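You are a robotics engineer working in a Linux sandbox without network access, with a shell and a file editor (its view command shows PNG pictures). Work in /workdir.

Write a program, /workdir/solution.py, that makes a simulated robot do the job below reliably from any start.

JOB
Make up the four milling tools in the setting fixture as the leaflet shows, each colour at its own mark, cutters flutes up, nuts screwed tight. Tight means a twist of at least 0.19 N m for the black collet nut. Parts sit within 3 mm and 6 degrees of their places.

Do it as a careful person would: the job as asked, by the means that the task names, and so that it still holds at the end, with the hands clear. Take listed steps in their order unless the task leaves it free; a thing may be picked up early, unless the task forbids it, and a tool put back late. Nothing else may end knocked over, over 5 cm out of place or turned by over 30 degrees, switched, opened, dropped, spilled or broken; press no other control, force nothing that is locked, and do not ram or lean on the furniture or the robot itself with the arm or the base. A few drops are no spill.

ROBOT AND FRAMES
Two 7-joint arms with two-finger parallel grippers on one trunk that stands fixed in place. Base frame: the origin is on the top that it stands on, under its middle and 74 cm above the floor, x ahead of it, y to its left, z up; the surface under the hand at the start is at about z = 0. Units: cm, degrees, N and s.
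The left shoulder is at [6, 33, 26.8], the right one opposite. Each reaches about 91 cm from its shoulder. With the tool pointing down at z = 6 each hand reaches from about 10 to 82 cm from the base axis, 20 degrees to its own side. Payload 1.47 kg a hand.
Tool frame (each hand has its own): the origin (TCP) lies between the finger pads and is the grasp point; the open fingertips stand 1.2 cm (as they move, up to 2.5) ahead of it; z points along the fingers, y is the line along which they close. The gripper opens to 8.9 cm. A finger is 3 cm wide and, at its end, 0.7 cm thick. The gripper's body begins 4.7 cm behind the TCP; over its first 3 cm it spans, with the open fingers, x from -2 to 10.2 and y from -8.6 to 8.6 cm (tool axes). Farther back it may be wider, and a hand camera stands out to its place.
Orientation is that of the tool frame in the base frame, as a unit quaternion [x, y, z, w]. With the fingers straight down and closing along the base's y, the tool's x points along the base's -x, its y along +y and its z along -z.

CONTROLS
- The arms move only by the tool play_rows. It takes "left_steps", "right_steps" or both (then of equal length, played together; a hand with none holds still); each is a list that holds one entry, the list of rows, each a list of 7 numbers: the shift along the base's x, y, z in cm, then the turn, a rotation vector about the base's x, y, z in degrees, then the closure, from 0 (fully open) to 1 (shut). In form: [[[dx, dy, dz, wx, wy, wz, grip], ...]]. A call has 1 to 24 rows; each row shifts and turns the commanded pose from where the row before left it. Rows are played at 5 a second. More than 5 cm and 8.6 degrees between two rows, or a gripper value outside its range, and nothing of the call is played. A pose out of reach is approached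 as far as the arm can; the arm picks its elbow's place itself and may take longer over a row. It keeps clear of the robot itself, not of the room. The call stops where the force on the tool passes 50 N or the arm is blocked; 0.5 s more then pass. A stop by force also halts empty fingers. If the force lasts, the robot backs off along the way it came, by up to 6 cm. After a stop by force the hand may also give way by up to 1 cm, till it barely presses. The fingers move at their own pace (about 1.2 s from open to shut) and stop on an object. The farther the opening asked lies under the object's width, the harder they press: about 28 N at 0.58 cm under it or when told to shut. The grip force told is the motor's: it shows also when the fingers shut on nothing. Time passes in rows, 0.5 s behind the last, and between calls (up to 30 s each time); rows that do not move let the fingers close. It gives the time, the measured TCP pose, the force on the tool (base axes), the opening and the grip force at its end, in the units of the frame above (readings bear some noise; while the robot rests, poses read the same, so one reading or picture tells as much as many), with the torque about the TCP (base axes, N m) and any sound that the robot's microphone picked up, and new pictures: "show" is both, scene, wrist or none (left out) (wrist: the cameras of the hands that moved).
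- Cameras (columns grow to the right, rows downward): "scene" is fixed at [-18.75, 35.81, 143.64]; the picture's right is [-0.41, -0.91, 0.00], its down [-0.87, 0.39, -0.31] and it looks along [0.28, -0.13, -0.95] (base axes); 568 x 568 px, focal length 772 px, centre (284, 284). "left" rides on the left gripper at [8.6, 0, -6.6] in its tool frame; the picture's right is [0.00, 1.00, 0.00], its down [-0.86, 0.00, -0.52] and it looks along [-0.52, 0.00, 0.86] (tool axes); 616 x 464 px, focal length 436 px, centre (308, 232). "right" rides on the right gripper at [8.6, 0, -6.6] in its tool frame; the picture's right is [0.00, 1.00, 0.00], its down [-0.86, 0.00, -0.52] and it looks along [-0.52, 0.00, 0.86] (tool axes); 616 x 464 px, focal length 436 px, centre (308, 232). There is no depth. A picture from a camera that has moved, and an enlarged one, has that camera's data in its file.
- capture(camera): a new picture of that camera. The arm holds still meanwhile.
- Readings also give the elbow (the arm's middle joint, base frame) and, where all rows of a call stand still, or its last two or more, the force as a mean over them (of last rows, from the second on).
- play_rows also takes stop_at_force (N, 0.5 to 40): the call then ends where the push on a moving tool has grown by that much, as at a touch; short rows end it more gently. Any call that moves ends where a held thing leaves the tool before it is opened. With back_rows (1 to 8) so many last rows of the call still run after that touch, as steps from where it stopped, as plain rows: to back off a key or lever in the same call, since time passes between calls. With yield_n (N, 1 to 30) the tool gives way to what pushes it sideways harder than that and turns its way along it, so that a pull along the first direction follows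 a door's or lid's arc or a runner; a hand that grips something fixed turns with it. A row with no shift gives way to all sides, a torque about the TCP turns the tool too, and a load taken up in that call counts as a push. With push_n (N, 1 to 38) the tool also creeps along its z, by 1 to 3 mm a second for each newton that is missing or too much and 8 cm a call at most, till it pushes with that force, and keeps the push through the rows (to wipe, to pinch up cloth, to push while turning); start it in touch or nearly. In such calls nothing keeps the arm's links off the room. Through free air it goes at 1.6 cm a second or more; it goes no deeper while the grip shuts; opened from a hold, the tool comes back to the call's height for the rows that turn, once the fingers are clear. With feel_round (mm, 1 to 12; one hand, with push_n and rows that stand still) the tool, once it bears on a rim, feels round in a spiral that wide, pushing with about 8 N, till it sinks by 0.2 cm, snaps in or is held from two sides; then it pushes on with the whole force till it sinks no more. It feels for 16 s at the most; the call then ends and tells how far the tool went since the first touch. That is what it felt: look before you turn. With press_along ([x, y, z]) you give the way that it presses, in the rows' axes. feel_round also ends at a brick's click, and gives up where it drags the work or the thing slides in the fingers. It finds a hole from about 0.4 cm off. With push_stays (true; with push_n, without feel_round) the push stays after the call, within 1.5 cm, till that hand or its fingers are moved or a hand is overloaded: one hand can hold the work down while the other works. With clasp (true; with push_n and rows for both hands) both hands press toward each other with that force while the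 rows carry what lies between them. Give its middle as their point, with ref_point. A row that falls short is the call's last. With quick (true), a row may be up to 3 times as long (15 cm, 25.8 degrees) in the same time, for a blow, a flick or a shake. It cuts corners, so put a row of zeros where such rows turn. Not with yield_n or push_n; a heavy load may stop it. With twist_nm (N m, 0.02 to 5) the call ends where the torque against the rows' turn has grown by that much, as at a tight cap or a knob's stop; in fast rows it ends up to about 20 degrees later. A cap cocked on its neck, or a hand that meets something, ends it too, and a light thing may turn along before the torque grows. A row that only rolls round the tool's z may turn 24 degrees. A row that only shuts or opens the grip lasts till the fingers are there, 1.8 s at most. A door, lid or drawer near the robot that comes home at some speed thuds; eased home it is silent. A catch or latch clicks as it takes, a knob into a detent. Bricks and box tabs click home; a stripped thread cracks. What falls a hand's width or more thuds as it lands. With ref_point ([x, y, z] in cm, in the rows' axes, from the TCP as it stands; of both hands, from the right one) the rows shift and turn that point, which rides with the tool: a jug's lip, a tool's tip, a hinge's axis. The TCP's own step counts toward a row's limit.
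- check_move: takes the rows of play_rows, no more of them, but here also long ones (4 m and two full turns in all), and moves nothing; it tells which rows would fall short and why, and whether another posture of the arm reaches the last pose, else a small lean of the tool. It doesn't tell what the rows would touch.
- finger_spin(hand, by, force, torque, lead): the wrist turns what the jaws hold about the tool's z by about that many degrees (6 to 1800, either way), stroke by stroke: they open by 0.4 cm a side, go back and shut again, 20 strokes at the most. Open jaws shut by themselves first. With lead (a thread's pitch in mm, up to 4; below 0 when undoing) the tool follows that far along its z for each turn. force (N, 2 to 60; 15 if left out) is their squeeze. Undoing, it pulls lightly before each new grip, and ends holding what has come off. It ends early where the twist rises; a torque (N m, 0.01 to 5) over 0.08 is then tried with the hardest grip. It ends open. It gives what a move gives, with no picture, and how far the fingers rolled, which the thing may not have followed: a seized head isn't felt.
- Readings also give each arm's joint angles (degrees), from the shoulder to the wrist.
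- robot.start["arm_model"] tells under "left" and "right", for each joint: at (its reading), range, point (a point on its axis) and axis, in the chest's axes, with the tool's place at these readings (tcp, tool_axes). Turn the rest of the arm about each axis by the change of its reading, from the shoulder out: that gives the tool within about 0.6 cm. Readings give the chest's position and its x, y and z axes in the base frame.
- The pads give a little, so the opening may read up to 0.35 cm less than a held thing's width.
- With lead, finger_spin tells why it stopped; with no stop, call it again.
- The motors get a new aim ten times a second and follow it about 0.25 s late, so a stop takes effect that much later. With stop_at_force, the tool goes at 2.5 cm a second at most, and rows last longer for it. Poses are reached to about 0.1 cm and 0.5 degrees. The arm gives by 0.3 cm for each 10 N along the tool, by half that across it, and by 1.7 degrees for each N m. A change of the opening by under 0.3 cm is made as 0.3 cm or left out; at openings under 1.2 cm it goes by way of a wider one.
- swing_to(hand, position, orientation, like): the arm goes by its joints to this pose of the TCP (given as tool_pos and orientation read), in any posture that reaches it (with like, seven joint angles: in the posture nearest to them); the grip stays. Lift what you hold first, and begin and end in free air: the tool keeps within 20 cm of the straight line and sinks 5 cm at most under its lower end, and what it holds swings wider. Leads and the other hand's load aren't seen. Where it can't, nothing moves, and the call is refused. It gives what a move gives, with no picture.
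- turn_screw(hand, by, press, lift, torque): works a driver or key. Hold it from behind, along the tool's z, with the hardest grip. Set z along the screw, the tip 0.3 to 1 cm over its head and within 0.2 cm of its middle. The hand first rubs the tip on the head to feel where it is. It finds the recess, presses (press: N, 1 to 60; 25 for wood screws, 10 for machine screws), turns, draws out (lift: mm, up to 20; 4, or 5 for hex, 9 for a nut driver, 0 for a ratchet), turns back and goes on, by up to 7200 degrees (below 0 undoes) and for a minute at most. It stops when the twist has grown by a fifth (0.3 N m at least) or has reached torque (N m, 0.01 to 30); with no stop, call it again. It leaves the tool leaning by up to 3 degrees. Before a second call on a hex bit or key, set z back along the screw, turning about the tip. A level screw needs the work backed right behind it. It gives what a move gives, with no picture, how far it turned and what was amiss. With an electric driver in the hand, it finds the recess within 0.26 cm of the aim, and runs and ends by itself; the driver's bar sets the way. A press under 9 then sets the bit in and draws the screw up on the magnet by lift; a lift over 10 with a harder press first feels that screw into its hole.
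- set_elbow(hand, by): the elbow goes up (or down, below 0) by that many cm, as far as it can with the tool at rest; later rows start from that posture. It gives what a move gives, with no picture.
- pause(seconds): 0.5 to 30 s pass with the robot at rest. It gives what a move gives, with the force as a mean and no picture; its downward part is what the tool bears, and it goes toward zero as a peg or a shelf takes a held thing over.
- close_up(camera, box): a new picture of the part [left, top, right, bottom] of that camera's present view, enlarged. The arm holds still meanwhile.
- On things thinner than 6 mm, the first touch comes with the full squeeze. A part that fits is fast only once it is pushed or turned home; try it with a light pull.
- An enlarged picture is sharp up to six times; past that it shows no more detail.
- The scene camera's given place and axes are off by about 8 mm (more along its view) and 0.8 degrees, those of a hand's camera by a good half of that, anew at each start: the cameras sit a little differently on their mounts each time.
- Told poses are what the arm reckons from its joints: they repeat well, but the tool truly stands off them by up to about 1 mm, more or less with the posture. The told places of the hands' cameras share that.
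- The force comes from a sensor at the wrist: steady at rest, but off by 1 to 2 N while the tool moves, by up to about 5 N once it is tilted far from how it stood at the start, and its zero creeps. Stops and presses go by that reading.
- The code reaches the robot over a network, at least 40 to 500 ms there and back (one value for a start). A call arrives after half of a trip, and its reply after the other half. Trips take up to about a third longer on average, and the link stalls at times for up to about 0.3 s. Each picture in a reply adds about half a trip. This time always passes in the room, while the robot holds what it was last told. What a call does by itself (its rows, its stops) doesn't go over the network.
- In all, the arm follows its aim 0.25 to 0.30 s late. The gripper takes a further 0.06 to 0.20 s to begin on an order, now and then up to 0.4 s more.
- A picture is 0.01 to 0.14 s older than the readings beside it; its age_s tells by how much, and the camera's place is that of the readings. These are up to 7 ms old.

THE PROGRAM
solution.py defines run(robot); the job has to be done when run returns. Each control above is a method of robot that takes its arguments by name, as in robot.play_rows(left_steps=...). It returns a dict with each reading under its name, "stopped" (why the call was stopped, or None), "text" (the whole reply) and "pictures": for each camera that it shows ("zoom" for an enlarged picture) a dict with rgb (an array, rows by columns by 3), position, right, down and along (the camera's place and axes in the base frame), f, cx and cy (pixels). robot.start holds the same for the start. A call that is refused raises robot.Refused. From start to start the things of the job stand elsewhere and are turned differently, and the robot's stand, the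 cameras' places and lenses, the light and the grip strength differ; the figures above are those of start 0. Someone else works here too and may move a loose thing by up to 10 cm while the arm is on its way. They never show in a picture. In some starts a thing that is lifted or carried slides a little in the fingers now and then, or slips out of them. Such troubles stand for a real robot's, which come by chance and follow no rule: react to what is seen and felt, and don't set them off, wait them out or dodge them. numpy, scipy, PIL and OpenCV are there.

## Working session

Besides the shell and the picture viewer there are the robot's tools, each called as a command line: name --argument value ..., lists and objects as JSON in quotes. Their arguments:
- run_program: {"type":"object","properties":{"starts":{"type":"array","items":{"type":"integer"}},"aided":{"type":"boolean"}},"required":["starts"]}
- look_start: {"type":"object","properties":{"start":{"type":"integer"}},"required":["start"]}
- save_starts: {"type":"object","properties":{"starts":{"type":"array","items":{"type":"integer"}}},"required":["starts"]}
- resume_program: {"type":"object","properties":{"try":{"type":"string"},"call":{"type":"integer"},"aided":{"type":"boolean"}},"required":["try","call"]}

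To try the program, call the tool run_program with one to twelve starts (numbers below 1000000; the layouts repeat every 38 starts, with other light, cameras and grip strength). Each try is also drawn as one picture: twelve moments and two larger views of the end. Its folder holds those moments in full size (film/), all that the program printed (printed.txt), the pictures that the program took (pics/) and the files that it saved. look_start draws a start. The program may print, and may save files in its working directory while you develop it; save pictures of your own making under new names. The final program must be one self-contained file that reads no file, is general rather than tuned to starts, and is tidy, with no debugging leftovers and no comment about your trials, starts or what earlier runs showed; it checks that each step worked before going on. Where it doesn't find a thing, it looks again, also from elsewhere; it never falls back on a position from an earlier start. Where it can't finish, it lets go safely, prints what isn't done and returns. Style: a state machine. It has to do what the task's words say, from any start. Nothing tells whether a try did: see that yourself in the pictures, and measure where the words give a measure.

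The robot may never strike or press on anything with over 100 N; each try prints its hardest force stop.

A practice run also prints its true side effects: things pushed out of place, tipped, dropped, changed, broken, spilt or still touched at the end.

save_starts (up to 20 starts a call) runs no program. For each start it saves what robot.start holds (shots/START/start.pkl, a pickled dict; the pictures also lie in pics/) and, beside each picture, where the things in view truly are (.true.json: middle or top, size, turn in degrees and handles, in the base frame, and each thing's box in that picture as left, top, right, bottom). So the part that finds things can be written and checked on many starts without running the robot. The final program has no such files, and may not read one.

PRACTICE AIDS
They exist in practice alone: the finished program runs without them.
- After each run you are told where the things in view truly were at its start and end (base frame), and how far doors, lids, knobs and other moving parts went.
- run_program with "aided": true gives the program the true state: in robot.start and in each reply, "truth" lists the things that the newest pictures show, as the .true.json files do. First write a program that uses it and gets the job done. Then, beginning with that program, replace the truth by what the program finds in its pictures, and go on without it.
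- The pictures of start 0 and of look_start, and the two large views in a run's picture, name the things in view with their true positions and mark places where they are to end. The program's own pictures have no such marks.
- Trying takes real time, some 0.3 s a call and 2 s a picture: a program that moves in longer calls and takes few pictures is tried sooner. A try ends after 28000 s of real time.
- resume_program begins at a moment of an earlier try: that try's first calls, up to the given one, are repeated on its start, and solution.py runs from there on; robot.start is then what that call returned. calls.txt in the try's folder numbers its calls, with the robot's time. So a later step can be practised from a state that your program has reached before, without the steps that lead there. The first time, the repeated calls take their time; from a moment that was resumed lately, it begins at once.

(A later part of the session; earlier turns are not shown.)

```bash
cd /workdir; cat src/60_arm.py src/70_plan.py
```

```text
# ---------------------------------------------------------------- the arms

HIGH = 38.0             # a height of the TCP that clears everything on the bench
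TRAVEL_GAP = 2.2
INNER_LANE = 22.0       # a short cut comes no nearer to the arm's own base
BERTH = 3.0             # how much wider the way round the light leaflet is
UPPER_ARM, FOREARM, FOREARM_KINK = 29.77, 35.12, 12.75
WRIST_BACK, WRIST_ASIDE = 24.7, 7.6
WRIST_NEAREST, WRIST_FARTHEST, MOST_ROLL = 15.5, 63.3, 158.0
PARKED_JOINTS = np.array([-60.0, -18, 0, 110, 0, 88, -30])
FLIPPED_JOINTS = np.array([60.0, -50, -25, 140, 160, -85, -125])    # at an azimuth and a roll of 0
FLIP_HEIGHT = 34.0
STILL = [0.0] * 6


def least_width(part):
    """Fingers that close farther than this do not hold the part."""
    return 0.4 * part.shape.width


def guarded_points(opening):
    """Points of the hand that the robot keeps off the column under either shoulder: the point, a berth and its middle's x."""
    pairs = ((0.45 + opening / 2, fingertip_lead(opening) - 1, 8.1, 1.5), (3.3 + 0.35 * opening, -4.2, 9.7, 0))
    points = [(0, side * y, *rest) for y, *rest in pairs for side in (-1, 1)]
    return np.split(np.array(points + [(8.9, 0, -9.4, 8.7, 0), (0, 0, -21, 15.5, 0)]), [3, 4], axis=1)


class Link:
    """The robot and its latest readings."""

    def __init__(self, robot):
        self.robot, self.latest = robot, robot.start


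class Arm:
    """One arm. Its roll is the yaw of the tool counted from the direction in which the arm reaches out.

    To get down beside its own base it flips: the wrist is then on the far side of the hand.
    """

    def __init__(self, link, name):
        self.link, self.name, self.side = link, name, 1 if name == "left" else -1
        self.base = ARM_BASES[::self.side][0]
        self.shoulder = self.base + link.latest["chest position"][2] * UP
        self.posts = np.vstack([circle(base, 6.3, 99) for base in ARM_BASES] + [circle(POLE, 3.0, 99)])
        self.camera, self.opening, self.flipped = Camera(), FULL_OPENING, False
        self.fixture = None     # the fixture as this arm reckons it
        self.held = None        # the part in the fingers, in the tool frame

    def reading(self, name):
        return np.array(self.link.latest[f"{self.name}_{name}"], float)

    @property
    def pose(self):
        return Pose(self.reading("tool_pos"), Rotation.from_quat(self.reading("orientation")).as_matrix())

    @property
    def width(self):
        return float(self.reading("width"))

    @property
    def stopped(self):
        return self.link.latest["stopped"]

    def azimuth(self, place):
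        return heading(place - self.base)

    def polar(self, pose=None):
        """Radius, azimuth, height, roll, pitch and bank of a pose; by default of the present one."""
        roll = -self.side * FLIPPED_JOINTS[6] * self.flipped
        if pose is None:
            pose, roll = self.pose, roll + self.side * self.reading("joint angles")[6]
        (yaw, pitch, bank), azimuth = attitude(pose.axes), self.azimuth(pose.position)
        return np.array([flat_distance(pose.position, self.base), azimuth, pose.position[2],
                         roll + wrap(yaw - azimuth - roll), pitch, bank])

    def from_polar(self, radius, azimuth, height, roll, *tilts):
        return Pose(self.base + radius * direction(azimuth) + height * UP, tool_axes(azimuth + roll, *tilts))

    def posture(self, pose):
        """With the elbow on top: the wrist's place, and the roll of forearm and hand."""
        fingers = pose.axes[:, 2]
        back = pose.position - WRIST_BACK * fingers
        forearm = direction(self.azimuth(back))
        for _ in range(3):
            aside = unit(forearm - (forearm @ fingers) * fingers)
            reach = back - WRIST_ASIDE * aside - self.shoulder
            stretch, outward = np.sqrt(reach @ reach), unit(reach * [1, 1, 0])
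            cosine = (stretch ** 2 + FOREARM ** 2 - UPPER_ARM ** 2) / (2 * stretch * FOREARM)
            slope = np.arcsin(reach[2] / stretch) - np.arccos(min(cosine, 1)) - np.radians(FOREARM_KINK)
            forearm = np.cos(slope) * outward + np.sin(slope) * UP
        bent, under = unit(fingers - (fingers @ forearm) * forearm), np.sin(slope) * outward - np.cos(slope) * UP
        return self.shoulder + reach, *np.degrees(np.arccos(np.clip([bent @ under, aside @ pose.axes[:, 0]], -1, 1)))

    def strain(self, pose, opening, flipped=False):
        """A cost that grows toward the limits of the joints and the robot's own body, and is infinite beyond them."""
        wrist, *rolls = self.posture(pose)
        stretch = np.linalg.norm(wrist - self.shoulder)
        points, berths, middles = guarded_points(opening)
        offsets = pose.position + points @ pose.axes.T - middles * [1, 0, 0] - ARM_BASES[::self.side, None]
        offsets[..., 2] = np.maximum(offsets[..., 2] - self.shoulder[2], 0)
        own, other = (np.linalg.norm(offsets, axis=2) - berths.T).min(axis=1)
        if flipped:
            return 4 + max(2 - 2 * own, 0) ** 2 if own > 0 and stretch < WRIST_NEAREST + 4 else np.inf
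        spare = min(stretch - WRIST_NEAREST, WRIST_FARTHEST - stretch, 2 * own)
        if min(spare, other) < 0 or max(rolls) > MOST_ROLL:
            return np.inf
        reach = wrist - self.base
        along = np.clip((POLE - self.base)[:2] @ reach[:2] / (reach[:2] @ reach[:2]), 0, 1)
        crowding = max(11 - flat_distance(self.base + along * reach, POLE), 0) ** 2 / 2 + 1.2 * max(8 - other, 0)
        return max(2 - spare, 0) ** 2 + 1.5 * (max(rolls) / MOST_ROLL) ** 6 + crowding

    def cost(self, pose, opening, obstacles, overhangs=(), flipped=False):
        """The strain of a pose together with a cost for each part of the hand that comes close to something."""
        strain, boxes = self.strain(pose, opening, flipped), hand_boxes(opening)
        if strain == np.inf:
            return strain
        gaps = clearances(pose, boxes, np.vstack([obstacles, self.posts]))
        if len(overhangs):
            gaps = np.minimum(gaps, passing_gaps(pose, boxes, overhangs) - 0.1)
        liked = np.where(np.arange(len(gaps)) < len(finger_boxes(opening)), 1.2, 3.0)
        return np.inf if gaps.min() < 0.05 else strain + 1.4 * liked @ np.maximum(1 - gaps / liked, 0) ** 3

    def at_ease(self, pose, obstacles):
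        """Whether there is ample room at a pose. With something near its shoulder the arm does not lean far back."""
        reach = self.posture(pose)[0] - self.shoulder
        stretch = np.linalg.norm(reach)
        cosine = (stretch ** 2 + UPPER_ARM ** 2 - FOREARM ** 2) / (2 * stretch * UPPER_ARM)
        lean_back = np.degrees(np.arccos(np.clip(cosine, -1, 1))) - angle_between(reach, UP)
        cramped = np.linalg.norm(obstacles - self.shoulder, axis=1).min() < 17
        behind_pole = self.side * self.azimuth(pose.position) < -95
        return lean_back < (38 if cramped else 60) and not behind_pole and self.cost(pose, FULL_OPENING, obstacles) < 2

    def gap(self, pose, obstacles, held):
        """How far the hand stays from the obstacles, and a held part too, even if it swings down."""
        if not held:
            return clearances(pose, hand_boxes(FULL_OPENING), obstacles).min()
        boxes = hand_boxes(held.shape.width) + [tuple(zip(held.cloud.min(axis=0), held.cloud.max(axis=0)))]
        side, reach = (-held.shape.radius, held.shape.radius), abs((held.cloud - PINCH) @ held.axis).max()
        hanging = clearances(Pose(pose.position + pose.axes @ PINCH, np.eye(3)), [(side, side, (-reach, 0))], obstacles)
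        return min(*clearances(pose, boxes, obstacles), *hanging)

    def route(self, goal, obstacles, start=None, held=None):
        """Poses that lead up, straight or round the shoulder over the obstacles, and down toward the goal as far as is clear."""
        def clear_height(pose, z):
            while self.gap(pose.no_lower_than(z), obstacles, held) < TRAVEL_GAP:
                z += 0.5
            return z

        first, last, routes = self.polar(start), self.polar(goal), []
        radius, azimuth, height, roll, *tilts = last - first
        arc = np.radians(abs(azimuth)) * max(first[0], last[0])
        count = int(max(np.linalg.norm([radius, height, arc]) / 4.2, np.linalg.norm([azimuth + roll, *tilts]) / 8.2)) + 2
        straight = -arc * np.radians(abs(azimuth)) / 8
        for bow in (straight, 0.0, -0.24 * arc):
            polars = np.linspace(first, last, count)
            radii = polars[:, 0]
            radii[:] = np.maximum(radii + bow * np.sin(np.linspace(0, np.pi, count)), np.minimum(radii, INNER_LANE))
            way, floor = [self.from_polar(*polar) for polar in polars], min(first[2], last[2])
            for pose in way:
                floor = clear_height(pose, floor)
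            way = [pose.no_lower_than(floor) for pose in way]
            trouble = max(min(self.cost(pose, FULL_OPENING, obstacles[:0]), 50) for pose in way)
            routes.append((floor + 0.3 * abs(bow - straight) + trouble, way[int(floor <= first[2]):count - int(floor <= last[2])]))
        return min(routes, key=lambda pair: pair[0])[1] + [goal.no_lower_than(clear_height(goal, last[2]))]

    def within_reach(self, pose):
        """The pose, drawn in as far as keeps the elbow from being stretched through."""
        reach = self.posture(pose)[0] - self.shoulder
        return pose.moved(-unit(reach) * max(np.linalg.norm(reach) - WRIST_FARTHEST - 0.3, 0))

    def steps(self, poses):
        """Shift and turn from each pose to the next, beginning at the present one."""
        return [np.concatenate([b.position - a.position, turn_vector(b.axes @ a.axes.T)])
                for a, b in zip([self.pose, *poses], poses)]

    def arguments(self, rows):
        closure = 1 - self.opening / FULL_OPENING
        return {f"{self.name}_steps": [[[*map(float, row), float(closure)] for row in rows]]}

    def can_follow(self, poses):
        try:
            return "fall short" not in self.link.robot.check_move(**self.arguments(self.steps(poses)))["text"]
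        except self.link.robot.Refused:
            return False

    def play(self, rows, look=False, **options):
        """Plays the rows till one is stopped or falls short. With look it gives a view from where they end."""
        rows = list(rows) + [STILL] * (2 if look else 0)
        while rows:
            now, rows = rows[:24], rows[24:]
            show = "wrist" if look and not rows else "none"
            end = self.pose.position + np.sum(now, axis=0)[:3]
            self.link.latest = self.link.robot.play_rows(**self.arguments(now), show=show, **options)
            if self.stopped or np.linalg.norm(self.pose.position - end) > 1.5:
                return None
        if look:
            return View(self.link.latest["pictures"][self.name], self.camera, self.reading("tool_pos"), self.width)
        return None

    def follow(self, poses, stride=4.8, **options):
        rows = []
        for step in self.steps([self.within_reach(pose) for pose in poses]):
            count = int(max(np.linalg.norm(step[:3]) / stride, np.linalg.norm(step[3:]) / 8.5)) + 1
            rows += [step / count] * count
        return self.play(rows, **options)

    def go(self, *poses, **options):
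        """Follows the poses and makes sure of the arrival, with the held part."""
        view = self.follow(poses, **options)
        reason = self.stopped
        self.check_hold()
        if self.held and reason and "left the tool" in reason:      # it has only settled between the fingers
            passed = np.argmin([np.linalg.norm(pose.position - self.pose.position) for pose in poses])
            return self.go(*poses[passed:], **options)
        if reason:
            raise Trouble(reason)
        miss = self.steps(poses[-1:])[0]
        if np.linalg.norm(miss[:3]) > 0.7 or np.linalg.norm(miss[3:]) > 3:
            raise OutOfReach(f"the {self.name} hand did not get there")
        return view

    def travel(self, goal, obstacles, look=False):
        """Goes to the goal over the obstacles, and feels its way down where they are near."""
        way = self.route(goal, obstacles, held=self.held)
        if way[-1].position[2] < goal.position[2] + 0.6:
            return self.go(*way[:-1], goal, look=look)
        self.go(*way)
        return self.go(goal, stride=0.5, stop_at_force=6, look=look)

    def check_hold(self):
        if self.held and self.stopped:
            self.play([STILL] * 2)
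        if self.held and self.width < least_width(self.held):
            part, self.held = self.held, None
            raise PartLost(f"the {part} has left the fingers")

    def grip(self, opening):
        self.opening = opening
        self.play([STILL])
        if self.stopped:
            self.play([STILL] * 5)

    def roll_by(self, angle, pace=23.5, **options):
        """Turns the upright tool about its own axis; gives the angle through which it went."""
        count, before = int(abs(angle) / pace) + 1, self.polar()[3]
        self.play([[0, 0, 0, 0, 0, angle / count]] * count, **options)
        return self.polar()[3] - before

    def swing(self, pose, joints):
        self.link.latest = self.link.robot.swing_to(hand=self.name, position=pose.position.tolist(), like=joints.tolist(),
                                                    orientation=Rotation.from_matrix(pose.axes).as_quat().tolist())

    def flip(self, pose):
        """Flips on the way from where it is parked to high over the pose; tells whether it could."""
        _, azimuth, _, roll, *_ = self.polar(pose)
        with suppress(self.link.robot.Refused):
            self.swing(pose.no_lower_than(FLIP_HEIGHT), wrap(FLIPPED_JOINTS + self.side * np.r_[-azimuth, np.zeros(5), roll]))
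            self.flipped = True
        return self.flipped

    @property
    def twisted(self):
        """Whether the elbow has left its place over the arm, or the forearm has rolled over."""
        joints = abs(self.reading("joint angles"))
        return self.flipped or joints[2] > 35 or joints[4] > 120

    def park(self, obstacles):
        """Goes out of the way. Where the arm is twisted or the rows fall short, it swings into its usual posture."""
        pose = self.from_polar(38.0, 60.0 * self.side, HIGH, -30.0 * self.side)
        if not self.flipped:
            with suppress(OutOfReach):
                self.travel(pose, obstacles)
                if not self.twisted:
                    return
        self.follow([self.pose.no_lower_than(FLIP_HEIGHT)], stride=2.0)
        self.go(self.pose.no_lower_than(FLIP_HEIGHT - 6))
        self.swing(pose, PARKED_JOINTS)
        self.flipped = False

    def cloud(self):
        """Points well round the hand, the forearm and the upper arm."""
        joints = self.pose.position, self.pose.position - WRIST_BACK * self.pose.axes[:, 2], self.reading("elbow"), self.shoulder
        return np.vstack([circle(point, 11.0, point[2] + 11) for a, b in zip(joints, joints[1:]) for point in np.linspace(a, b, 6)])
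< truncated lines 288-332 >
...  return across * cosine + along * sine

    @cached_property
    def width(self):
        """Of the part where the fingers first meet it."""
        return self.width_at(self.skew)

    @cached_property
    def shut(self):
        """The opening once they hold it."""
        return self.part.shape.length if self.skew > 80 else self.width_at(0.0)

    @property
    def opening(self):
        return min(self.width + (1.2 if self.part.standing else 0.6 + self.width / 10), FULL_OPENING)

    @property
    def sinking(self):
        """How far the fingertips go down as they close."""
        return (fingertip_lead(self.opening) - fingertip_lead(self.shut)) * self.axes[2, 2]

    @cached_property
    def depth(self):
        """How far the pads reach past the part's middle; its floor limits that."""
        bank = np.radians(abs(self.bank))
        room = self.part.at(self.hold)[2] - self.part.floor - 0.08 - (self.opening / 2 + 0.7) * np.sin(bank)
        return min(0.55 if self.part.standing else 1.3, room / np.cos(bank))

    @property
    def bite(self):
        """The depth where the pads meet the part; one that lies askew may get wedged under a sloping edge of theirs."""
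        skew, pitch, slope = np.radians([self.skew, self.pitch, wrap(self.pitch, 90)])
        wedged = self.skew < 83 and np.sin(skew) > max(0.6 * abs(np.tan(slope)), 0.12)
        return self.depth - wedged * 2.5 * abs(np.sin(pitch)) - fingertip_lead(self.shut) + fingertip_lead(self.width)

    @cached_property
    def secure(self):
        return abs(self.pitch) < 95 and self.width < FULL_OPENING - 0.7 and self.bite >= 0.1 + 0.1 * self.part.shape.width

    @cached_property
    def pose(self):
        lead, pitch = fingertip_lead(self.shut), np.radians(self.pitch)
        aside = self.offset * max(np.cos(2 * pitch), 0) - np.clip(1.4 * pitch, -0.5, 0.5)
        down, pinch = np.array([-np.sin(pitch), 0, np.cos(pitch)]), np.array([np.clip(aside, -1, 1), 0, lead - 1])
        pinch += down * (abs(down) @ [1.5, 0, lead] - down @ pinch - self.depth)
        return Pose(self.part.at(self.hold) - self.axes @ pinch, self.axes)

    @property
    def over(self):
        """The pose with the fingertips well over the part."""
        if self.aslant:
            return self.pose.moved(-RUN_IN * self.axes[:, 2])
        return self.pose.raised(self.part.cloud[:, 2].max() - self.part.at(self.hold)[2] + self.depth + 2.8)

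    @property
    def lifted(self):
        """The pose with the part free of its place."""
        return self.over if self.aslant else self.pose.raised(0.5 + lift_out(self.part))

    @cached_property
    def held(self):
        """The part in the tool frame; unless it is gripped by its ends, the pads set it square."""
        part = self.pose.to_tool(replace(self.part, floor=0.0))
        if self.endwise:
            return part
        return part.moved(0.0, turn_onto(part.axis, part.axis * [1, 0, 1]), part.at(self.hold))


def lean(part, yaw):
    """The angle by which a part's top leans toward yaw."""
    return np.degrees(np.arctan2(part.axis @ direction(yaw), part.axis[2]))


def lift_out(part):
    """How far a part is lifted to be free of what it stands in."""
    return max(part.floor - part.cloud[:, 2].min(), 0) + 1.0


def seat(fixture, kind, colour):
    """The part of that kind as it stands when it has been put in at that colour's station."""
    part = upright(kind, "black" if kind == "nut" else colour, fixture.hole(colour), shape_of(kind, colour).seated, PLATE_TOP)
    return replace(part, slot=direction(fixture.yaw + 90)) if kind == "holder" else part


def plunge(seated):
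    """How far the hand goes down from hovering to seating."""
    return seated.shape.entry + HOVER - seated.foot[2]


def bring(axes, held, goal):
    """The pose, turned much as the given axes are, in which the held part lies as the goal does."""
    pose = Pose(np.zeros(3), axes)
    part = pose.to_base(held)
    rotation = turn_onto(part.axis, goal.axis)
    if goal.slot is not None and part.slot is not None:
        twist = wrap(heading(goal.slot) - heading(rotation @ part.slot), 180)
        rotation = turn(UP * twist * (abs(twist) < 20)) @ rotation
    return pose.moved(goal.foot - part.foot, rotation, part.foot)


@dataclass(frozen=True, eq=False)
class Plan:
    """Which arm takes a part in which grip, and the axes of its hand where it puts it."""
    cost: float
    arm: Arm
    grip: Grip
    put: np.ndarray
    stopover: Part = None   # the part as it is laid on the bench, if it needs a new grip to get to its station

    def kinship(self, other):
        """How much the two plans have in common, from 0 to 5."""
        alike = [turn_angle(self.grip.axes, other.grip.axes) < 32, turn_angle(self.put, other.put) < 32]
        return (self.arm is other.arm and self.grip.flipped == other.grip.flipped) * (1 + 2 * sum(alike))

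    def hover(self, held, goal):
        return bring(self.put, held, goal).raised(3.0 if self.stopover else plunge(goal))


class Planner:
    """Finds the ways to take a part to its station."""

    def __init__(self, arms, bench, part, colour):
        self.arms, self.bench, self.part = arms, bench, part
        self.seats = {arm: seat(arm.fixture, part.kind, colour) for arm in arms}
        self.obstacles, self.round_seat = (bench.obstacles(but) for but in ([part], [part, *bench.stack(colour)]))
        self.solids, self.way_out = bench.solids([part]), bench.way_out(part)
        self.sunk = lift_out(part) > 1.3
        self.by_plate = not self.sunk and bench.way_out(part, 3.5).any()
        self.by_base = not self.sunk and flat_distance(ARM_BASES.T, part.middle).min() < 13
        self.square_grips, self.onward = cache(self.square_grips), cache(self.onward)

    def tightness(self, arm, grip):
        """The cost of getting the hand to the grip, and away with the part."""
        shifts = [0.0, self.way_out] if grip.part is self.part and self.way_out.any() else [0.0]
        checks = [(grip.pose, self.round_seat if grip.part is self.seats[arm] else self.obstacles)]
        if grip.aslant:
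            checks = [(grip.pose, self.solids, self.obstacles), (grip.over, self.obstacles)]
        cost = 0.0
        for shift, (pose, *things) in product(shifts, checks):
            if cost < np.inf:
                cost += arm.cost(pose.moved(shift), grip.opening, *things, flipped=grip.flipped)
        return cost

    def rated(self, arm, grips):
        """Those of the grips that the arm can take, as (cost, grip), the best first."""
        found = []
        if flat_distance(self.part.middle, arm.base) < 24:
            grips = grips + [replace(grip, flipped=True) for grip in grips if grip.part is self.part]
        for grip in (grip for grip in grips if grip.secure):
            cost = self.tightness(arm, grip)
            if grip.part is self.part and (self.by_base or (self.by_plate and cost == np.inf)):
                grip = replace(grip, aslant=True)
                cost = self.tightness(arm, grip)
            if cost < np.inf and clearances(grip.pose, body_boxes(grip.opening)[1:], grip.part.cloud).min() > 0.3:
                cost += abs(grip.pitch) / 20 + abs(grip.bank) / 8
                cost += 0 if grip.flipped else arm.strain(grip.pose.raised(8.0), grip.opening) / 2
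                found += [(cost, grip)] if cost < np.inf else []
        return sorted(found, key=lambda pair: pair[0])

    def square_grips(self, arm, part, slant):
        """The rated grips that close squarely across the part, with that angle between the fingers and its axis."""
        if abs(part.axis[2]) < 0.978:
            yaws, banks = heading(part.axis) + np.array([0.0, 180.0]), BANKS if part is self.part else BANKS[:1]
        else:
            yaws, banks = YAWS + heading(part.foot - arm.base if part.slot is None else part.slot), BANKS[:1]
        hold = part.shape.hold if part.standing else part.shape.holds[0]
        return self.rated(arm, [Grip(part, hold, yaw, wrap(slant - lean(part, yaw)), bank) for yaw in yaws for bank in banks])

    def pair_up(self, arm, takes, puts):
        """For each grip at the start, the plan with the best grip at the station."""
        def extra(take, put):
            first, last = (wrap(grip.yaw - arm.azimuth(grip.part.foot)) for grip in (take, put))
            if take.part.slot is None:
                return abs(first - last) / 300
            to_slot, to_key = (wrap(grip.yaw - heading(grip.part.slot), 180) for grip in (take, put))
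            return abs(first - last) / 300 + abs(to_slot) / 60 + 8 * (abs(wrap(to_slot - to_key, 180)) > 1)

        return [min((Plan(cost + more + extra(take, put), arm, take, put.axes) for more, put in puts),
                    key=lambda plan: plan.cost) for cost, take in takes if puts]

    def direct(self, part):
        """Plans from that pose of the part to its station, with ever more slant till there are enough good ones."""
        found = []
        for slant, arm in product(sorted(range(-90, 91, 10), key=abs), self.arms):
            if part.standing and sum(plan.cost < abs(slant) / 10 for plan in found) > 5:
                break
            takes = self.square_grips(arm, part, slant)
            found += takes and self.pair_up(arm, takes, self.square_grips(arm, self.seats[arm], slant))
        return found

    def onward(self, place, tilt, yaw):
        """The least cost of the way to the station from that pose on the bench."""
        axis = turn(tilt * direction(yaw + 90)) @ UP
        laid = on_bench(Part(self.part.kind, self.part.colour, place - axis * self.part.shape.length / 2, axis))
        return min((plan.cost for plan in self.direct(laid)), default=np.inf)

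    def loose_grips(self, thorough):
        """Grips from all sides that will do for moving the part."""
        part = self.part
        holds = [part.shape.hold] if part.standing else part.shape.holds
        yaws, pitches, banks, offsets = YAWS, range(-30, 61, 10), BANKS, [0]
        if thorough:
            yaws, pitches, banks, offsets = np.arange(0, 360, 7.5), range(-45, 61, 5), (*BANKS, -7, 7), (0, -1, 1)
        if part.standing and self.sunk:
            banks = [0]
        grips = (Grip(part, *choice) for choice in product(holds, yaws + heading(part.axis), pitches, banks, offsets))
        if thorough and part.standing and part.kind == "nut":       # as high as can be, so that the knuckles clear the plate
            grips = (replace(grip, hold=2.2 - part.shape.radius * np.radians(abs(grip.bank))) for grip in grips)
        return [grip for grip in grips if grip.secure]

    def stopovers(self, thorough):
        """Plans that lay the part on the open bench, so that it can go on to its station from there."""
        part, grips, found = self.part, self.loose_grips(thorough), []
        spots = [(place, room - part.shape.length / 2) for place, room in self.bench.open_spots([part])]
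        for arm in self.arms:
            for (cost, grip, pitch), (place, room), yaw in product(self.shortlist(arm, grips), spots, YAWS[::2]):
                put = tool_axes(yaw, pitch, grip.bank * grip.endwise)
                laid = Pose(place, put).to_base(grip.held)
                laid = on_bench(replace(laid, foot=place - laid.axis * part.shape.length / 2, slot=None))
                cost += arm.cost(bring(put, grip.held, laid).raised(1.0), grip.opening, self.obstacles)
                if cost < np.inf and room > 2.0:
                    rest = (0, 0) if laid.standing else (90, round(heading(laid.axis) / 30) * 30)
                    found.append(Plan(cost + self.onward(tuple(place), *rest) + 1 + 10 / room, arm, grip, put, laid))
        return [plan for plan in found if plan.cost < np.inf]

    def shortlist(self, arm, grips):
        """The best few of the grips that differ from each other, as (cost, grip, pitch at which the part is let go)."""
        ways = [(cost + self.awkwardness(grip) + abs(pitch) / 20, grip, pitch)
                for cost, grip in self.rated(arm, grips) for pitch in self.resting_pitches(grip)]
        kept = []
        for cost, grip, pitch in sorted(ways, key=lambda way: way[0]):
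            if len(kept) < 10 and all(turn_angle(grip.axes, other.axes) > 9 or grip.flipped != other.flipped for _, other, _ in kept):
                kept.append((cost, grip, pitch))
        return kept

    def awkwardness(self, grip):
        """A cost for a grip that is askew, or off the middle of the part or of the pads."""
        askew = 4 * np.sin(np.radians(2 * grip.skew)) + grip.skew / 60
        return askew + abs(grip.hold - self.part.shape.balance) * 0.7 * max(self.part.shape.radius, 1) + abs(grip.offset)

    def resting_pitches(self, grip):
        """The pitches of the hand at which the part, let go on the bench, stays upright or comes to lie on its side."""
        part, now = self.part, lean(self.part, grip.yaw)
        if part.tilt < 50:
            leans = [0] if part.kind in ("collet", "nut") else [-70, 70]
        else:
            leans = [now] if part.tilt < 125 else [-110, 110]
        return [pitch for pitch in wrap(grip.pitch + now - np.array(leans)) if -41 < pitch < 61]

    def way_there(self, plan):
        """A few poses along the way to the grip, for the robot to check."""
        return [*thinned(plan.arm.route(plan.grip.over, self.bench.obstacles(berth=BERTH))), plan.grip.over, plan.grip.pose]

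    def way_across(self, plan):
        """The same for the way on which the part is carried."""
        held, goal = plan.grip.held, plan.stopover or self.seats[plan.arm]
        way = plan.arm.route(plan.hover(held, goal), self.bench.obstacles([self.part], BERTH), plan.grip.lifted, held)
        return [plan.grip.lifted, *thinned(way), bring(plan.put, held, goal)]


def thinned(poses):
    return [poses[i] for i in sorted({*np.linspace(0, max(len(poses) - 2, 0), 9).astype(int), len(poses) - 1})]


def free_sweep(arm, bench, colour):
    """The cost and the widest range of roll in which this arm can turn the nut of that station."""
    nut = seat(arm.fixture, "nut", colour)
    obstacles, rolls = bench.obstacles(but=bench.stack(colour)), np.arange(-140.0, 141.0, 10.0)
    poses = [Grip(nut, nut.shape.hold, arm.azimuth(nut.foot) + roll).pose.raised(-THREAD_DEPTH) for roll in rolls]
    boxes, tall = hand_boxes(nut.shape.width + 1), np.vstack([arm.posts, *bench.sheet()])
    free = [clearances(pose, boxes, obstacles).min() > 0.4 and clearances(pose, boxes, tall).min() > 2.5 for pose in poses]
    spans = [(low, high) for low, high in combinations(range(len(rolls)), 2) if all(free[low:high + 1])]
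    low, high = max(spans, key=lambda span: span[1] - span[0], default=(0, 0))
    middle = poses[(low + high) // 2]
    strain = sum(arm.strain(middle.raised(by), nut.shape.width) for by in (0.0, 8.0))
    return strain + (30 / (high - low) if high - low > 5 else np.inf), rolls[low], rolls[high]
```

```bash
cd /workdir; cat src/80_job.py
```

```text
# ---------------------------------------------------------------- the state machine

TIGHT = 0.28            # the twist that a nut has to bear; the job asks for 0.19
CLOSE_LOOKS = ((26.0, (-120, -40, 40, 120), 0.0), (26.0, (-140, -80, 0, 80, 140), 22.0), (37.0, (-70, -25, 25, 70), 0.0))
LOW_ELBOW = 40.0
MOST_TRIES = 10         # with one part
AIMS = ((0, 0), (0, 0), (0.15, 0), (-0.15, 0), (0, 0.15), (0, -0.15))


class State(Enum):
    SURVEY = auto()
    CHOOSE = auto()
    SEARCH = auto()
    APPROACH = auto()
    GRASP = auto()
    CARRY = auto()
    LAY_DOWN = auto()
    INSPECT = auto()
    INSERT = auto()
    RELEASE = auto()
    SCREW = auto()
    RECOVER = auto()
    FINISH = auto()
    DONE = auto()


class Job:
    """Each state is the method of that name; it gives the next state."""

    def __init__(self, robot):
        link = Link(robot)
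        self.arms = [Arm(link, "left"), Arm(link, "right")]
        self.arm = self.arms[0]         # the one at work; the other is parked
        self.bench = Bench()
        self.kind = self.colour = None  # the step at hand
        self.plan = self.view = self.aims = None
        self.last_seen = {}             # step -> where its part has gone out of sight
        self.tries, self.failed = Counter(), []
        self.tight, self.jammed = set(), set()

    @property
    def step(self):
        return self.kind, self.colour

    @property
    def grip(self):
        return self.plan.grip

    @property
    def seat(self):
        return seat(self.arm.fixture, *self.step)

    # ------------------------------------------------------------ moving and looking

    def travel(self, goal, look=False):
        return self.arm.travel(goal, self.bench.obstacles(berth=BERTH), look)

    def park(self):
        self.arm.park(self.bench.obstacles(berth=BERTH))

    def use(self, arm, flipped=False):
        """Makes that arm the one at work, in a posture that is fit to start from."""
        if arm is not self.arm or (arm.twisted and not (flipped and arm.flipped)):
            self.park()
            self.arm = arm

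    def look_around(self, target, distance, rolls, pitch=0.0, helper=None, most=9):
        """Views of the target from those sides that the arm at work, or else its helper, can get to."""
        arm, views = helper or self.arm, []
        arm.opening = FULL_OPENING
        near, wide = (np.vstack([self.bench.obstacles(berth=berth), *[self.arm.cloud()] * bool(helper)]) for berth in (0, BERTH))
        for roll in rolls if helper else sorted(rolls, reverse=bool(arm.polar()[3] > 0)):
            pose = vantage(target, distance, arm.azimuth(target) + roll, pitch)
            if len(views) < most and arm.at_ease(pose, near) and arm.can_follow(thinned(arm.route(pose, wide))):
                with suppress(Trouble):
                    views.append(arm.travel(pose, wide, look=True))
                if arm.twisted and arm.reading("elbow")[2] < LOW_ELBOW:
                    arm.park(wide)
        if helper:
            helper.park(wide)
        return views

    def find_fixture(self):
        for x, y in product((33.0, 48.0), (0.0, 25.0, -15.0)):
            fixture, _ = find_marks(self.travel(Pose(np.array([x, y, HIGH]), tool_axes(0.0, 12.0)), look=True))
            if fixture:
                return fixture
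        raise Trouble("the fixture was not found")

    def calibrate_arm(self, views):
        arm, fixture = self.arm, self.bench.fixture
        for distance in (21.0, 26.0):
            views = views + self.look_around(fixture.origin, distance, (-110, 0, 110))
            arm.fixture, share = calibrate(arm.camera, views, fixture)
            print(" calibration", arm.name, arm.fixture, share, arm.camera.mount.round(2), arm.camera.gains.round(2))  # DEV
            if share > 0.5:
                return
        raise Trouble(f"the {arm.name} camera does not show the fixture clearly")

    def arms_for(self, place):
        """Both arms, first the one that is better placed to look there."""
        return sorted(self.arms, key=lambda arm: abs(flat_distance(place, arm.base) - 38) - 8 * (arm is self.arm))

    def candidates(self):
        return [part for part in self.bench.loose if (part.kind, part.colour) == (self.kind, self.seat.colour)]

    def doubt(self, part):
        """Has the part looked for again."""
        self.bench.forget(part)
        self.last_seen[self.step] = part.middle

    def height_over_seat(self, views):
        """How far over its seat the views show the part at hand, if they show it upright at its station."""
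        others = [part for part in self.bench.stack(self.colour) if part.kind != self.kind]
        shifts = np.pad(box_points((-0.1, 0.1), (-0.1, 0.1), (-0.7 if self.kind == "nut" else -0.2, 1.6), 0.1), ((0, 0), (0, 3)))
        alike, found = best_motion(views, self.seat, shifts, others)
        found = fit_part(views, found, (0.1, 0.1, 0.1, 3, 3, 3), others=others)
        print(" seated", found, round(alike, 2), (found.middle - self.seat.middle).round(2), round(found.tilt, 1))  # DEV
        return found.foot[2] - self.seat.foot[2] if alike > 0.38 and found.tilt < 5 else np.inf

    def station_offset(self, view):
        """How far off its reckoned place the collet of the station at hand is, if the view shows it from above."""
        arm, collet = self.arm, seat(self.arm.fixture, "collet", self.colour)
        if ("collet", self.colour) not in self.bench.fitted or angle_between(view.eye - collet.middle, UP) > 60:
            return np.zeros(3)
        others = [arm.pose.to_base(arm.held), *(part for part in self.bench.stack(self.colour) if part.kind != "collet")]
        _, found = best_motion([view], collet, level_shifts(0.3, 0.05), others)
        found = fit_part([view], found, (0.1, 0.1, 0.001, 0.01, 0.01, 0.01), others=others)
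        print(" station", (found.foot - collet.foot).round(2), likeness(view, found, others=others).round(2))  # DEV
        sure = likeness(view, found, others=others)[0] > PRESENT and flat_distance(found.foot, collet.foot) < 0.35
        return (found.foot - collet.foot) * sure

    def note_if_seated(self, views):
        """Takes the step as done if the views show its part in place."""
        if self.height_over_seat(views) < (0.6 if self.kind == "cutter" else 0.25):
            self.bench.fitted[self.step] = self.seat
            self.last_seen.pop(self.step, None)
        return self.step in self.bench.fitted

    def leads(self, origin):
        """Looks over the bench from the origin outward, and yields the places that are worth a closer look."""
        sought = self.seat
        tried = [origin] if origin[2] < PLATE_TOP else [sought.middle] if flat_distance(origin, sought.foot) < 4 else []
        yield from tried
        spots = [origin, *self.bench.fixture.to_base(list(product((-12, 14), (-50, -25, 0, 25, 50), [0])))]
        for spot in sorted(spots, key=lambda spot: flat_distance(spot, origin)):
            views = []
            for arm in self.arms_for(spot):
                if len(views) < 2:
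                    self.use(arm)
                    views += self.look_around(spot * [1, 1, 0], 42.0, (-100, -35, 35, 100), 10.0)
            if views:
                self.bench.leaflet = find_leaflet(views, self.bench.fixture, self.bench.leaflet)
            traces = self.bench.traces(views, sought.kind, sought.colour)
            traces.sort(key=lambda trace: flat_distance(trace[1], origin) / 25 - trace[0])
            print(" leads", spot.round(), *["%.1f@%.0f,%.0f,%.0f" % (a, *b) for a, b in traces[:8]])  # DEV
            for _, point in traces[:12]:
                if all(np.linalg.norm(point - other) > 3 for other in tried):
                    tried.append(point)
                    yield point

    def examine(self, point):
        """Looks closely at a place; tells whether the part at hand was found there."""
        bench, sought, views = self.bench, self.seat, []
        for arm, way in product(self.arms_for(point), CLOSE_LOOKS):
            self.use(arm)
            views += self.look_around(point, *way)
            if len(views) < 2:
                continue
            if flat_distance(point, sought.foot) < 3 and self.note_if_seated(views):
                return True
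            blinded = bench.unexplained(views)
            near = [place for support, place in sightings(blinded, sought.kind, sought.colour)
                    if support > 1.4 and np.linalg.norm(place - point) < 6]
            if near and bench.add_if_shown(blinded, find_pose(blinded, sought.kind, sought.colour, near[0])):
                return True
            if len(views) > (5 if near else 3):
                break
        return False

    def rehearse(self, planner, plan):
        """Has the robot check the plan; tells whether nothing speaks against its grip, and whether against the rest."""
        arm, grip = plan.arm, plan.grip
        self.use(arm, grip.flipped)
        if abs(arm.width - grip.opening) > 0.3:
            arm.grip(grip.opening)
        arm.opening = grip.opening
        if grip.flipped and not arm.flipped:
            self.park()
            if not arm.flip(grip.over):
                return False, False
        there = planner.way_there(plan)
        puts = arm.can_follow(there + planner.way_across(plan))
        return puts or arm.can_follow(there), puts

    def make_plan(self, part, most_cost):
        """The best plan for the part that the robot can follow, if there is one. Its arm is then at work."""
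        planner = Planner(self.arms, self.bench, part, self.colour)
        plans, resorts = planner.direct(part), [(10, False), (25, True)]
        shunned = [plan for plan in self.failed if flat_distance(plan.grip.part.foot, part.foot) < 2]

        def cost(plan):
            return plan.cost + sum(plan.kinship(other) for other in shunned)

        for _ in range(60):
            while resorts and min([most_cost, *map(cost, plans)]) > resorts[0][0]:
                plans += planner.stopovers(thorough=resorts.pop(0)[1])
            plan = min(plans, key=cost, default=None)
            if not plan or cost(plan) > most_cost:
                break
            takes, puts = self.rehearse(planner, plan)
            if takes and puts:
                print(" plan", part, part.foot.round(2), round(part.tilt), part.floor, self.arm.name, "cost %.1f hold %.1f w %.1f" % (plan.cost, plan.grip.hold, plan.grip.width), np.round(attitude(plan.grip.axes)), np.round(attitude(plan.put)), plan.stopover and plan.stopover.middle.round(), "FLIP" * plan.grip.flipped, "ASLANT" * plan.grip.aslant)  # DEV
                return plan
            print(" rejected", plan.arm.name, round(plan.cost, 1), np.round(attitude(plan.grip.axes)), np.round(attitude(plan.put)), "FLIP" * plan.grip.flipped, "put" if takes else "take", bool(plan.stopover))  # DEV
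            plans = [other for other in plans if other.arm is not plan.arm or other.grip is not plan.grip or (takes and other is not plan)]
            shunned.append(plan)
        return None

    def locate(self, views, reach):
        """Takes the true place of the part at hand from close views. One that has fallen may be hidden from them."""
        part = self.grip.part
        views = [view for view in views if not self.bench.screens(view, part)]
        if not views:
            return
        alike, guess = best_motion(views, part, level_shifts(reach if part.standing else 0.4))
        print(" locate", part, round(alike, 2), (guess.foot - part.foot).round(2))  # DEV
        if alike > PRESENT:
            found = fit_part(views, guess, (0.5, 0.5, 0.04, 0.3, 0.3, 1.0))
            self.bench.forget(part)
            self.bench.loose.append(found if part.slot is None else find_slot(views, found))
            self.plan = replace(self.plan, grip=replace(self.grip, part=self.bench.loose[-1]))
        elif part.standing:
            raise Trouble(f"the {part} is no longer where it was")

    def let_go(self, clear_of):
        """Opens the fingers and lifts them over that height; gives a view from there."""
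        arm = self.arm
        arm.held = None
        if self.plan and self.grip.aslant and np.linalg.norm(arm.pose.position - self.grip.pose.position) < RUN_IN:
            arm.grip(self.grip.opening)
            arm.go(self.grip.over, stride=1.0)
        arm.grip(min(arm.width + 2.0, FULL_OPENING))
        return arm.go(arm.pose.no_lower_than(clear_of + 5.5), stride=2.0, look=True)

    def set_down(self, pose, place):
        """Lowers the hand toward the pose till the held part touches its place, and lets go of it."""
        self.arm.follow([pose.raised(-0.3)], stride=0.3, stop_at_force=4)
        self.last_seen[self.step] = place.middle
        self.let_go(place.cloud[:, 2].max())

    # ------------------------------------------------------------ the states

    def survey(self):
        """Finds fixture, leaflet and parts, and calibrates both cameras."""
        for self.arm in sorted(self.arms, key=lambda arm: -arm.side * arm.pose.position[1]):
            self.arm.go(self.arm.pose.no_lower_than(HIGH))
            self.park()
        self.arm, self.bench = self.arms[0], Bench()
        bench, views, far = self.bench, [], {}
        bench.fixture = self.find_fixture()
        for arm in self.arms:
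            self.use(arm)
            far[arm] = [self.travel(vantage(bench.fixture.origin, 40.0, 0.0, 10.0), look=True)]
            side = np.array([34.0, bench.fixture.origin[1] + 35.0 * arm.side, 0.0])
            views += far[arm] + self.look_around(side, 48.0, (-120, -40, 40, 120))
        bench.leaflet = find_leaflet(views, bench.fixture)
        for arm in reversed(self.arms):
            self.use(arm)
            self.calibrate_arm(far[arm])
        for view in views:
            view.refresh()
        bench.fixture = self.arm.fixture
        bench.leaflet = find_leaflet(views, bench.fixture)
        for kind in KINDS:
            bench.take_stock(views, kind)
        return State.CHOOSE

    def choose(self):
        """Takes up the next step of the leaflet that is still open."""
        for self.kind, self.colour in product(KINDS, COLOURS):
            ready = len(self.bench.stack(self.colour)) == KINDS.index(self.kind)
            slack = self.kind == "nut" and self.step in self.bench.fitted and self.colour not in self.tight
            if (ready or slack) and self.tries[self.step] < MOST_TRIES:
                self.tries[self.step] += 1
                if slack:
                    return State.SCREW
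                return State.APPROACH if self.candidates() and self.step not in self.last_seen else State.SEARCH
        return State.FINISH

    def search(self):
        """Looks for the part, first where it was last and then all over the bench."""
        origin = self.last_seen.pop(self.step, self.seat.middle)
        if any(self.examine(point) for point in self.leads(origin)) or self.candidates():
            return State.CHOOSE if self.step in self.bench.fitted else State.APPROACH
        self.tries[self.step] += MOST_TRIES // 2
        raise Trouble(f"the {self.seat} is nowhere to be seen")

    def approach(self):
        """Plans the transfer, goes over the part and looks at it. Of several nuts an easy one comes first."""
        parts = sorted(self.candidates(), key=lambda part: flat_distance(part.foot, self.seat.foot))
        for most_cost, part in product((6.0, np.inf)[len(parts) == 1:], parts):
            self.plan = self.make_plan(part, most_cost)
            if self.plan:
                self.view = self.travel(self.grip.over, look=True)
                self.locate([self.view], 2.0)
                return State.GRASP
        self.doubt(parts[0])
        self.tries[self.step] += MOST_TRIES // 3
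        raise Trouble(f"no hand can take the {self.seat} to its place")

    def grasp(self):
        arm = self.arm
        view = arm.go(self.grip.over, self.grip.pose.raised(0.2), stride=0.5, stop_at_force=8, look=True)
        self.locate([self.view, view], 0.5)
        part = self.grip.part
        arm.go(self.grip.pose)
        if self.grip.depth < 0.5:       # for so thin a part the fingertips first feel for what it lies on
            arm.follow([self.grip.pose.raised(-self.grip.sinking - 0.6)], stride=0.1, stop_at_force=3)
            arm.go(arm.pose.raised(self.grip.sinking + 0.03))
        arm.grip(0.0)
        if not least_width(part) < arm.width < self.grip.width + 0.5:
            raise Trouble(f"the fingers did not close on the {part}")
        arm.held = self.grip.held.moved((self.grip.pose.position - arm.pose.position) @ arm.pose.axes * [1, 0, 1])
        self.bench.forget(part)
        way = arm.pose.raised(0.3), self.grip.lifted
        arm.go(*[pose.moved(self.bench.way_out(part)) for pose in way], stride=0.5, stop_at_force=20)
        return State.CARRY

    def carry(self):
        """Takes the part over its place, and sees whether it is still held as it was gripped."""
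        self.view = self.travel(self.plan.hover(self.arm.held, self.plan.stopover or self.seat), look=True)
        if self.plan.stopover:
            return State.LAY_DOWN
        self.aims = list(AIMS)
        alike = likeness(self.view, self.view.pose.to_base(self.arm.held))[0]
        print(" firm", round(alike, 2))  # DEV
        return State.INSERT if self.grip.part.standing and alike > 0.45 else State.INSPECT

    def lay_down(self):
        self.set_down(bring(self.plan.put, self.arm.held, self.plan.stopover), self.plan.stopover)
        return State.CHOOSE

    def inspect(self):
        """The other hand looks from the side at how the part is held."""
        arm = self.arm
        helper, target = self.arms[arm is self.arms[0]], arm.pose.to_base(arm.held).at(self.grip.hold / 2)

        def insight(roll):
            _, across, ahead = direction(helper.azimuth(target) + roll) @ arm.pose.axes
            return abs(across) + ahead

        rolls = sorted(range(-150, 151, 30), key=insight, reverse=True)
        views = self.look_around(target, 36.0, rolls, -20.0, helper, most=2)
        arm.check_hold()
        for view in views:
            view.eye += self.station_offset(self.view) - self.station_offset(view)
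        arm.held = find_held([self.view, *views], arm.held, self.grip.hold)
        self.travel(self.plan.hover(arm.held, self.seat))
        return State.INSERT

    def insert(self):
        """Lowers the part till it touches. If it has not gone in by then, lifts it again."""
        arm, goal = self.arm, self.seat

        def foot_height():
            return arm.pose.to_base(arm.held).foot[2]

        aim = self.station_offset(self.view) + tool_axes(attitude(self.plan.put)[0])[:, :2] @ self.aims.pop(0)
        hover = self.plan.hover(arm.held, goal).moved(aim)
        home = hover.raised(-plunge(goal) - 0.5)
        arm.follow([hover, hover.raised(-HOVER - 0.5)], stride=0.25, stop_at_force=5)
        if not arm.stopped:
            arm.follow([home], stride=0.45, stop_at_force=5)
        if self.kind == "cutter" and goal.foot[2] + 0.7 < foot_height() < goal.shape.entry - 0.06:     # it binds in the bore
            arm.follow([home.raised(-0.5)], stride=0.25, stop_at_force=14)
        touched = arm.stopped
        arm.check_hold()
        print(" proud", round(foot_height() - goal.foot[2], 2), bool(touched))  # DEV
        if touched and foot_height() < goal.shape.caught:
            return State.RELEASE
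        self.view = arm.go(hover, stride=1.0, look=True)
        if not self.aims:
            raise Trouble(f"the {goal} does not go in")
        return State.INSPECT

    def release(self):
        """Lets go of the part and makes sure that it is home."""
        self.last_seen[self.step] = self.seat.middle
        view = self.let_go(max(part.cloud[:, 2].max() for part in (self.seat, *self.bench.stack(self.colour))))
        if not self.note_if_seated([view]):
            raise PartLost(f"the {self.seat} is not seen in its place")
        return State.CHOOSE

    def screw(self):
        """Turns the nut on, stroke by stroke, till it bears the twist."""
        sweeps = {arm: free_sweep(arm, self.bench, self.colour) for arm in self.arms}
        self.use(min(self.arms, key=lambda arm: sweeps[arm][0] + (arm is not self.arm)))
        arm, (_, low, high) = self.arm, sweeps[self.arm]
        nut, turned = self.seat, 0.0

        def on_nut(roll):
            sunk = min(turned / 360 * THREAD_PITCH, THREAD_DEPTH)
            return Grip(nut, nut.shape.hold, arm.azimuth(nut.foot) + roll).pose.raised(-sunk)

        def take_hold(roll):
            """Grips the nut anew at that roll; gives the twist that the wrist reads unloaded."""
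            arm.grip(nut.shape.width + 1.0)
            arm.roll_by(roll - arm.polar()[3])
            arm.go(on_nut(roll))
            zero = arm.reading("ft_torque")[2]
            arm.grip(0.0)
            if abs(arm.width - nut.shape.width) > 0.35:
                del self.bench.fitted[self.step]
                raise PartLost("the fingers did not close on the nut")
            return zero

        def pull_tight():
            zero = take_hold(max(arm.polar()[3], low + 60))
            arm.roll_by(-36, pace=3.0, twist_nm=TIGHT, push_n=3)
            for _ in range(6):
                arm.roll_by(-4, pace=3.0)
                if arm.reading("ft_torque")[2] - zero >= TIGHT:
                    return True
            return False

        arm.opening = nut.shape.width + 2.0
        self.travel(on_nut(high).raised(8.0))
        arm.go(on_nut(high), stride=0.5, stop_at_force=8)
        for _ in range(2 * (self.colour in self.jammed)):      # back off, so that the thread can take anew
            take_hold(low)
            arm.roll_by(high - low, push_n=1)
        while True:
            take_hold(high)
            turned += max(-arm.roll_by(low - high, push_n=3, twist_nm=0.15), 200 if arm.stopped else 50)
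            if arm.stopped and pull_tight():
                break
            if turned > 1800:
                raise Trouble("the nut turns without getting tight")
        print(" tight", round(turned), arm.reading("ft_torque")[2])  # DEV
        if self.height_over_seat([self.let_go(nut.shape.entry)]) > -THREAD_DEPTH / 2:
            self.jammed.add(self.colour)
            raise Trouble("the nut is not seen to be down on the collet")
        self.tight.add(self.colour)
        return State.CHOOSE

    def recover(self):
        """Frees the hand after a step that went wrong; a part that it still holds goes back to where it was."""
        arm = self.arm
        if arm.held:
            self.travel(self.grip.lifted)
            self.set_down(self.grip.pose, self.grip.part)
        else:
            self.let_go(min(arm.pose.position[2] + 2.0, 20.0))
        return State.CHOOSE

    def finish(self):
        self.park()
        return State.DONE

    def after(self, state, trouble):
        """The state that follows on a trouble."""
        print(f"{state.name.lower()}: {trouble}")
        if state in (State.SURVEY, State.FINISH):
            self.tries[state] += 1
            if self.tries[state] < 3:
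                return state
            return State.FINISH if state is State.SURVEY else State.DONE
        if isinstance(trouble, PartLost):
            self.last_seen.setdefault(self.step, self.arm.pose.position)
        elif self.plan and state in (State.APPROACH, State.GRASP, State.CARRY, State.INSPECT, State.INSERT):
            self.failed.append(self.plan)
            if self.arm.held or not isinstance(trouble, OutOfReach):
                self.doubt(self.grip.part)
        if state is State.RECOVER:
            self.arm.held = None
            return State.CHOOSE
        return State.RECOVER

    def report(self):
        undone = [f"{colour} {kind} not fitted" for kind, colour in product(KINDS, COLOURS)
                  if (kind, colour) not in self.bench.fitted]
        undone += [f"{colour} nut not tight" for colour in COLOURS if colour not in self.tight]
        print("Not done: " + ", ".join(undone) if undone else "All four tools are made up.")


def run(robot):
    job, state = Job(robot), State.SURVEY
    while state is not State.DONE:
        try:
            print(" STATE", state.name, job.kind, job.colour)  # DEV
            state = getattr(job, state.name.lower())()
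        except (Trouble, robot.Refused, ValueError, cv2.error) as trouble:    # the last two: a fit had nothing to go by
            state = job.after(state, trouble)
    job.report()
```

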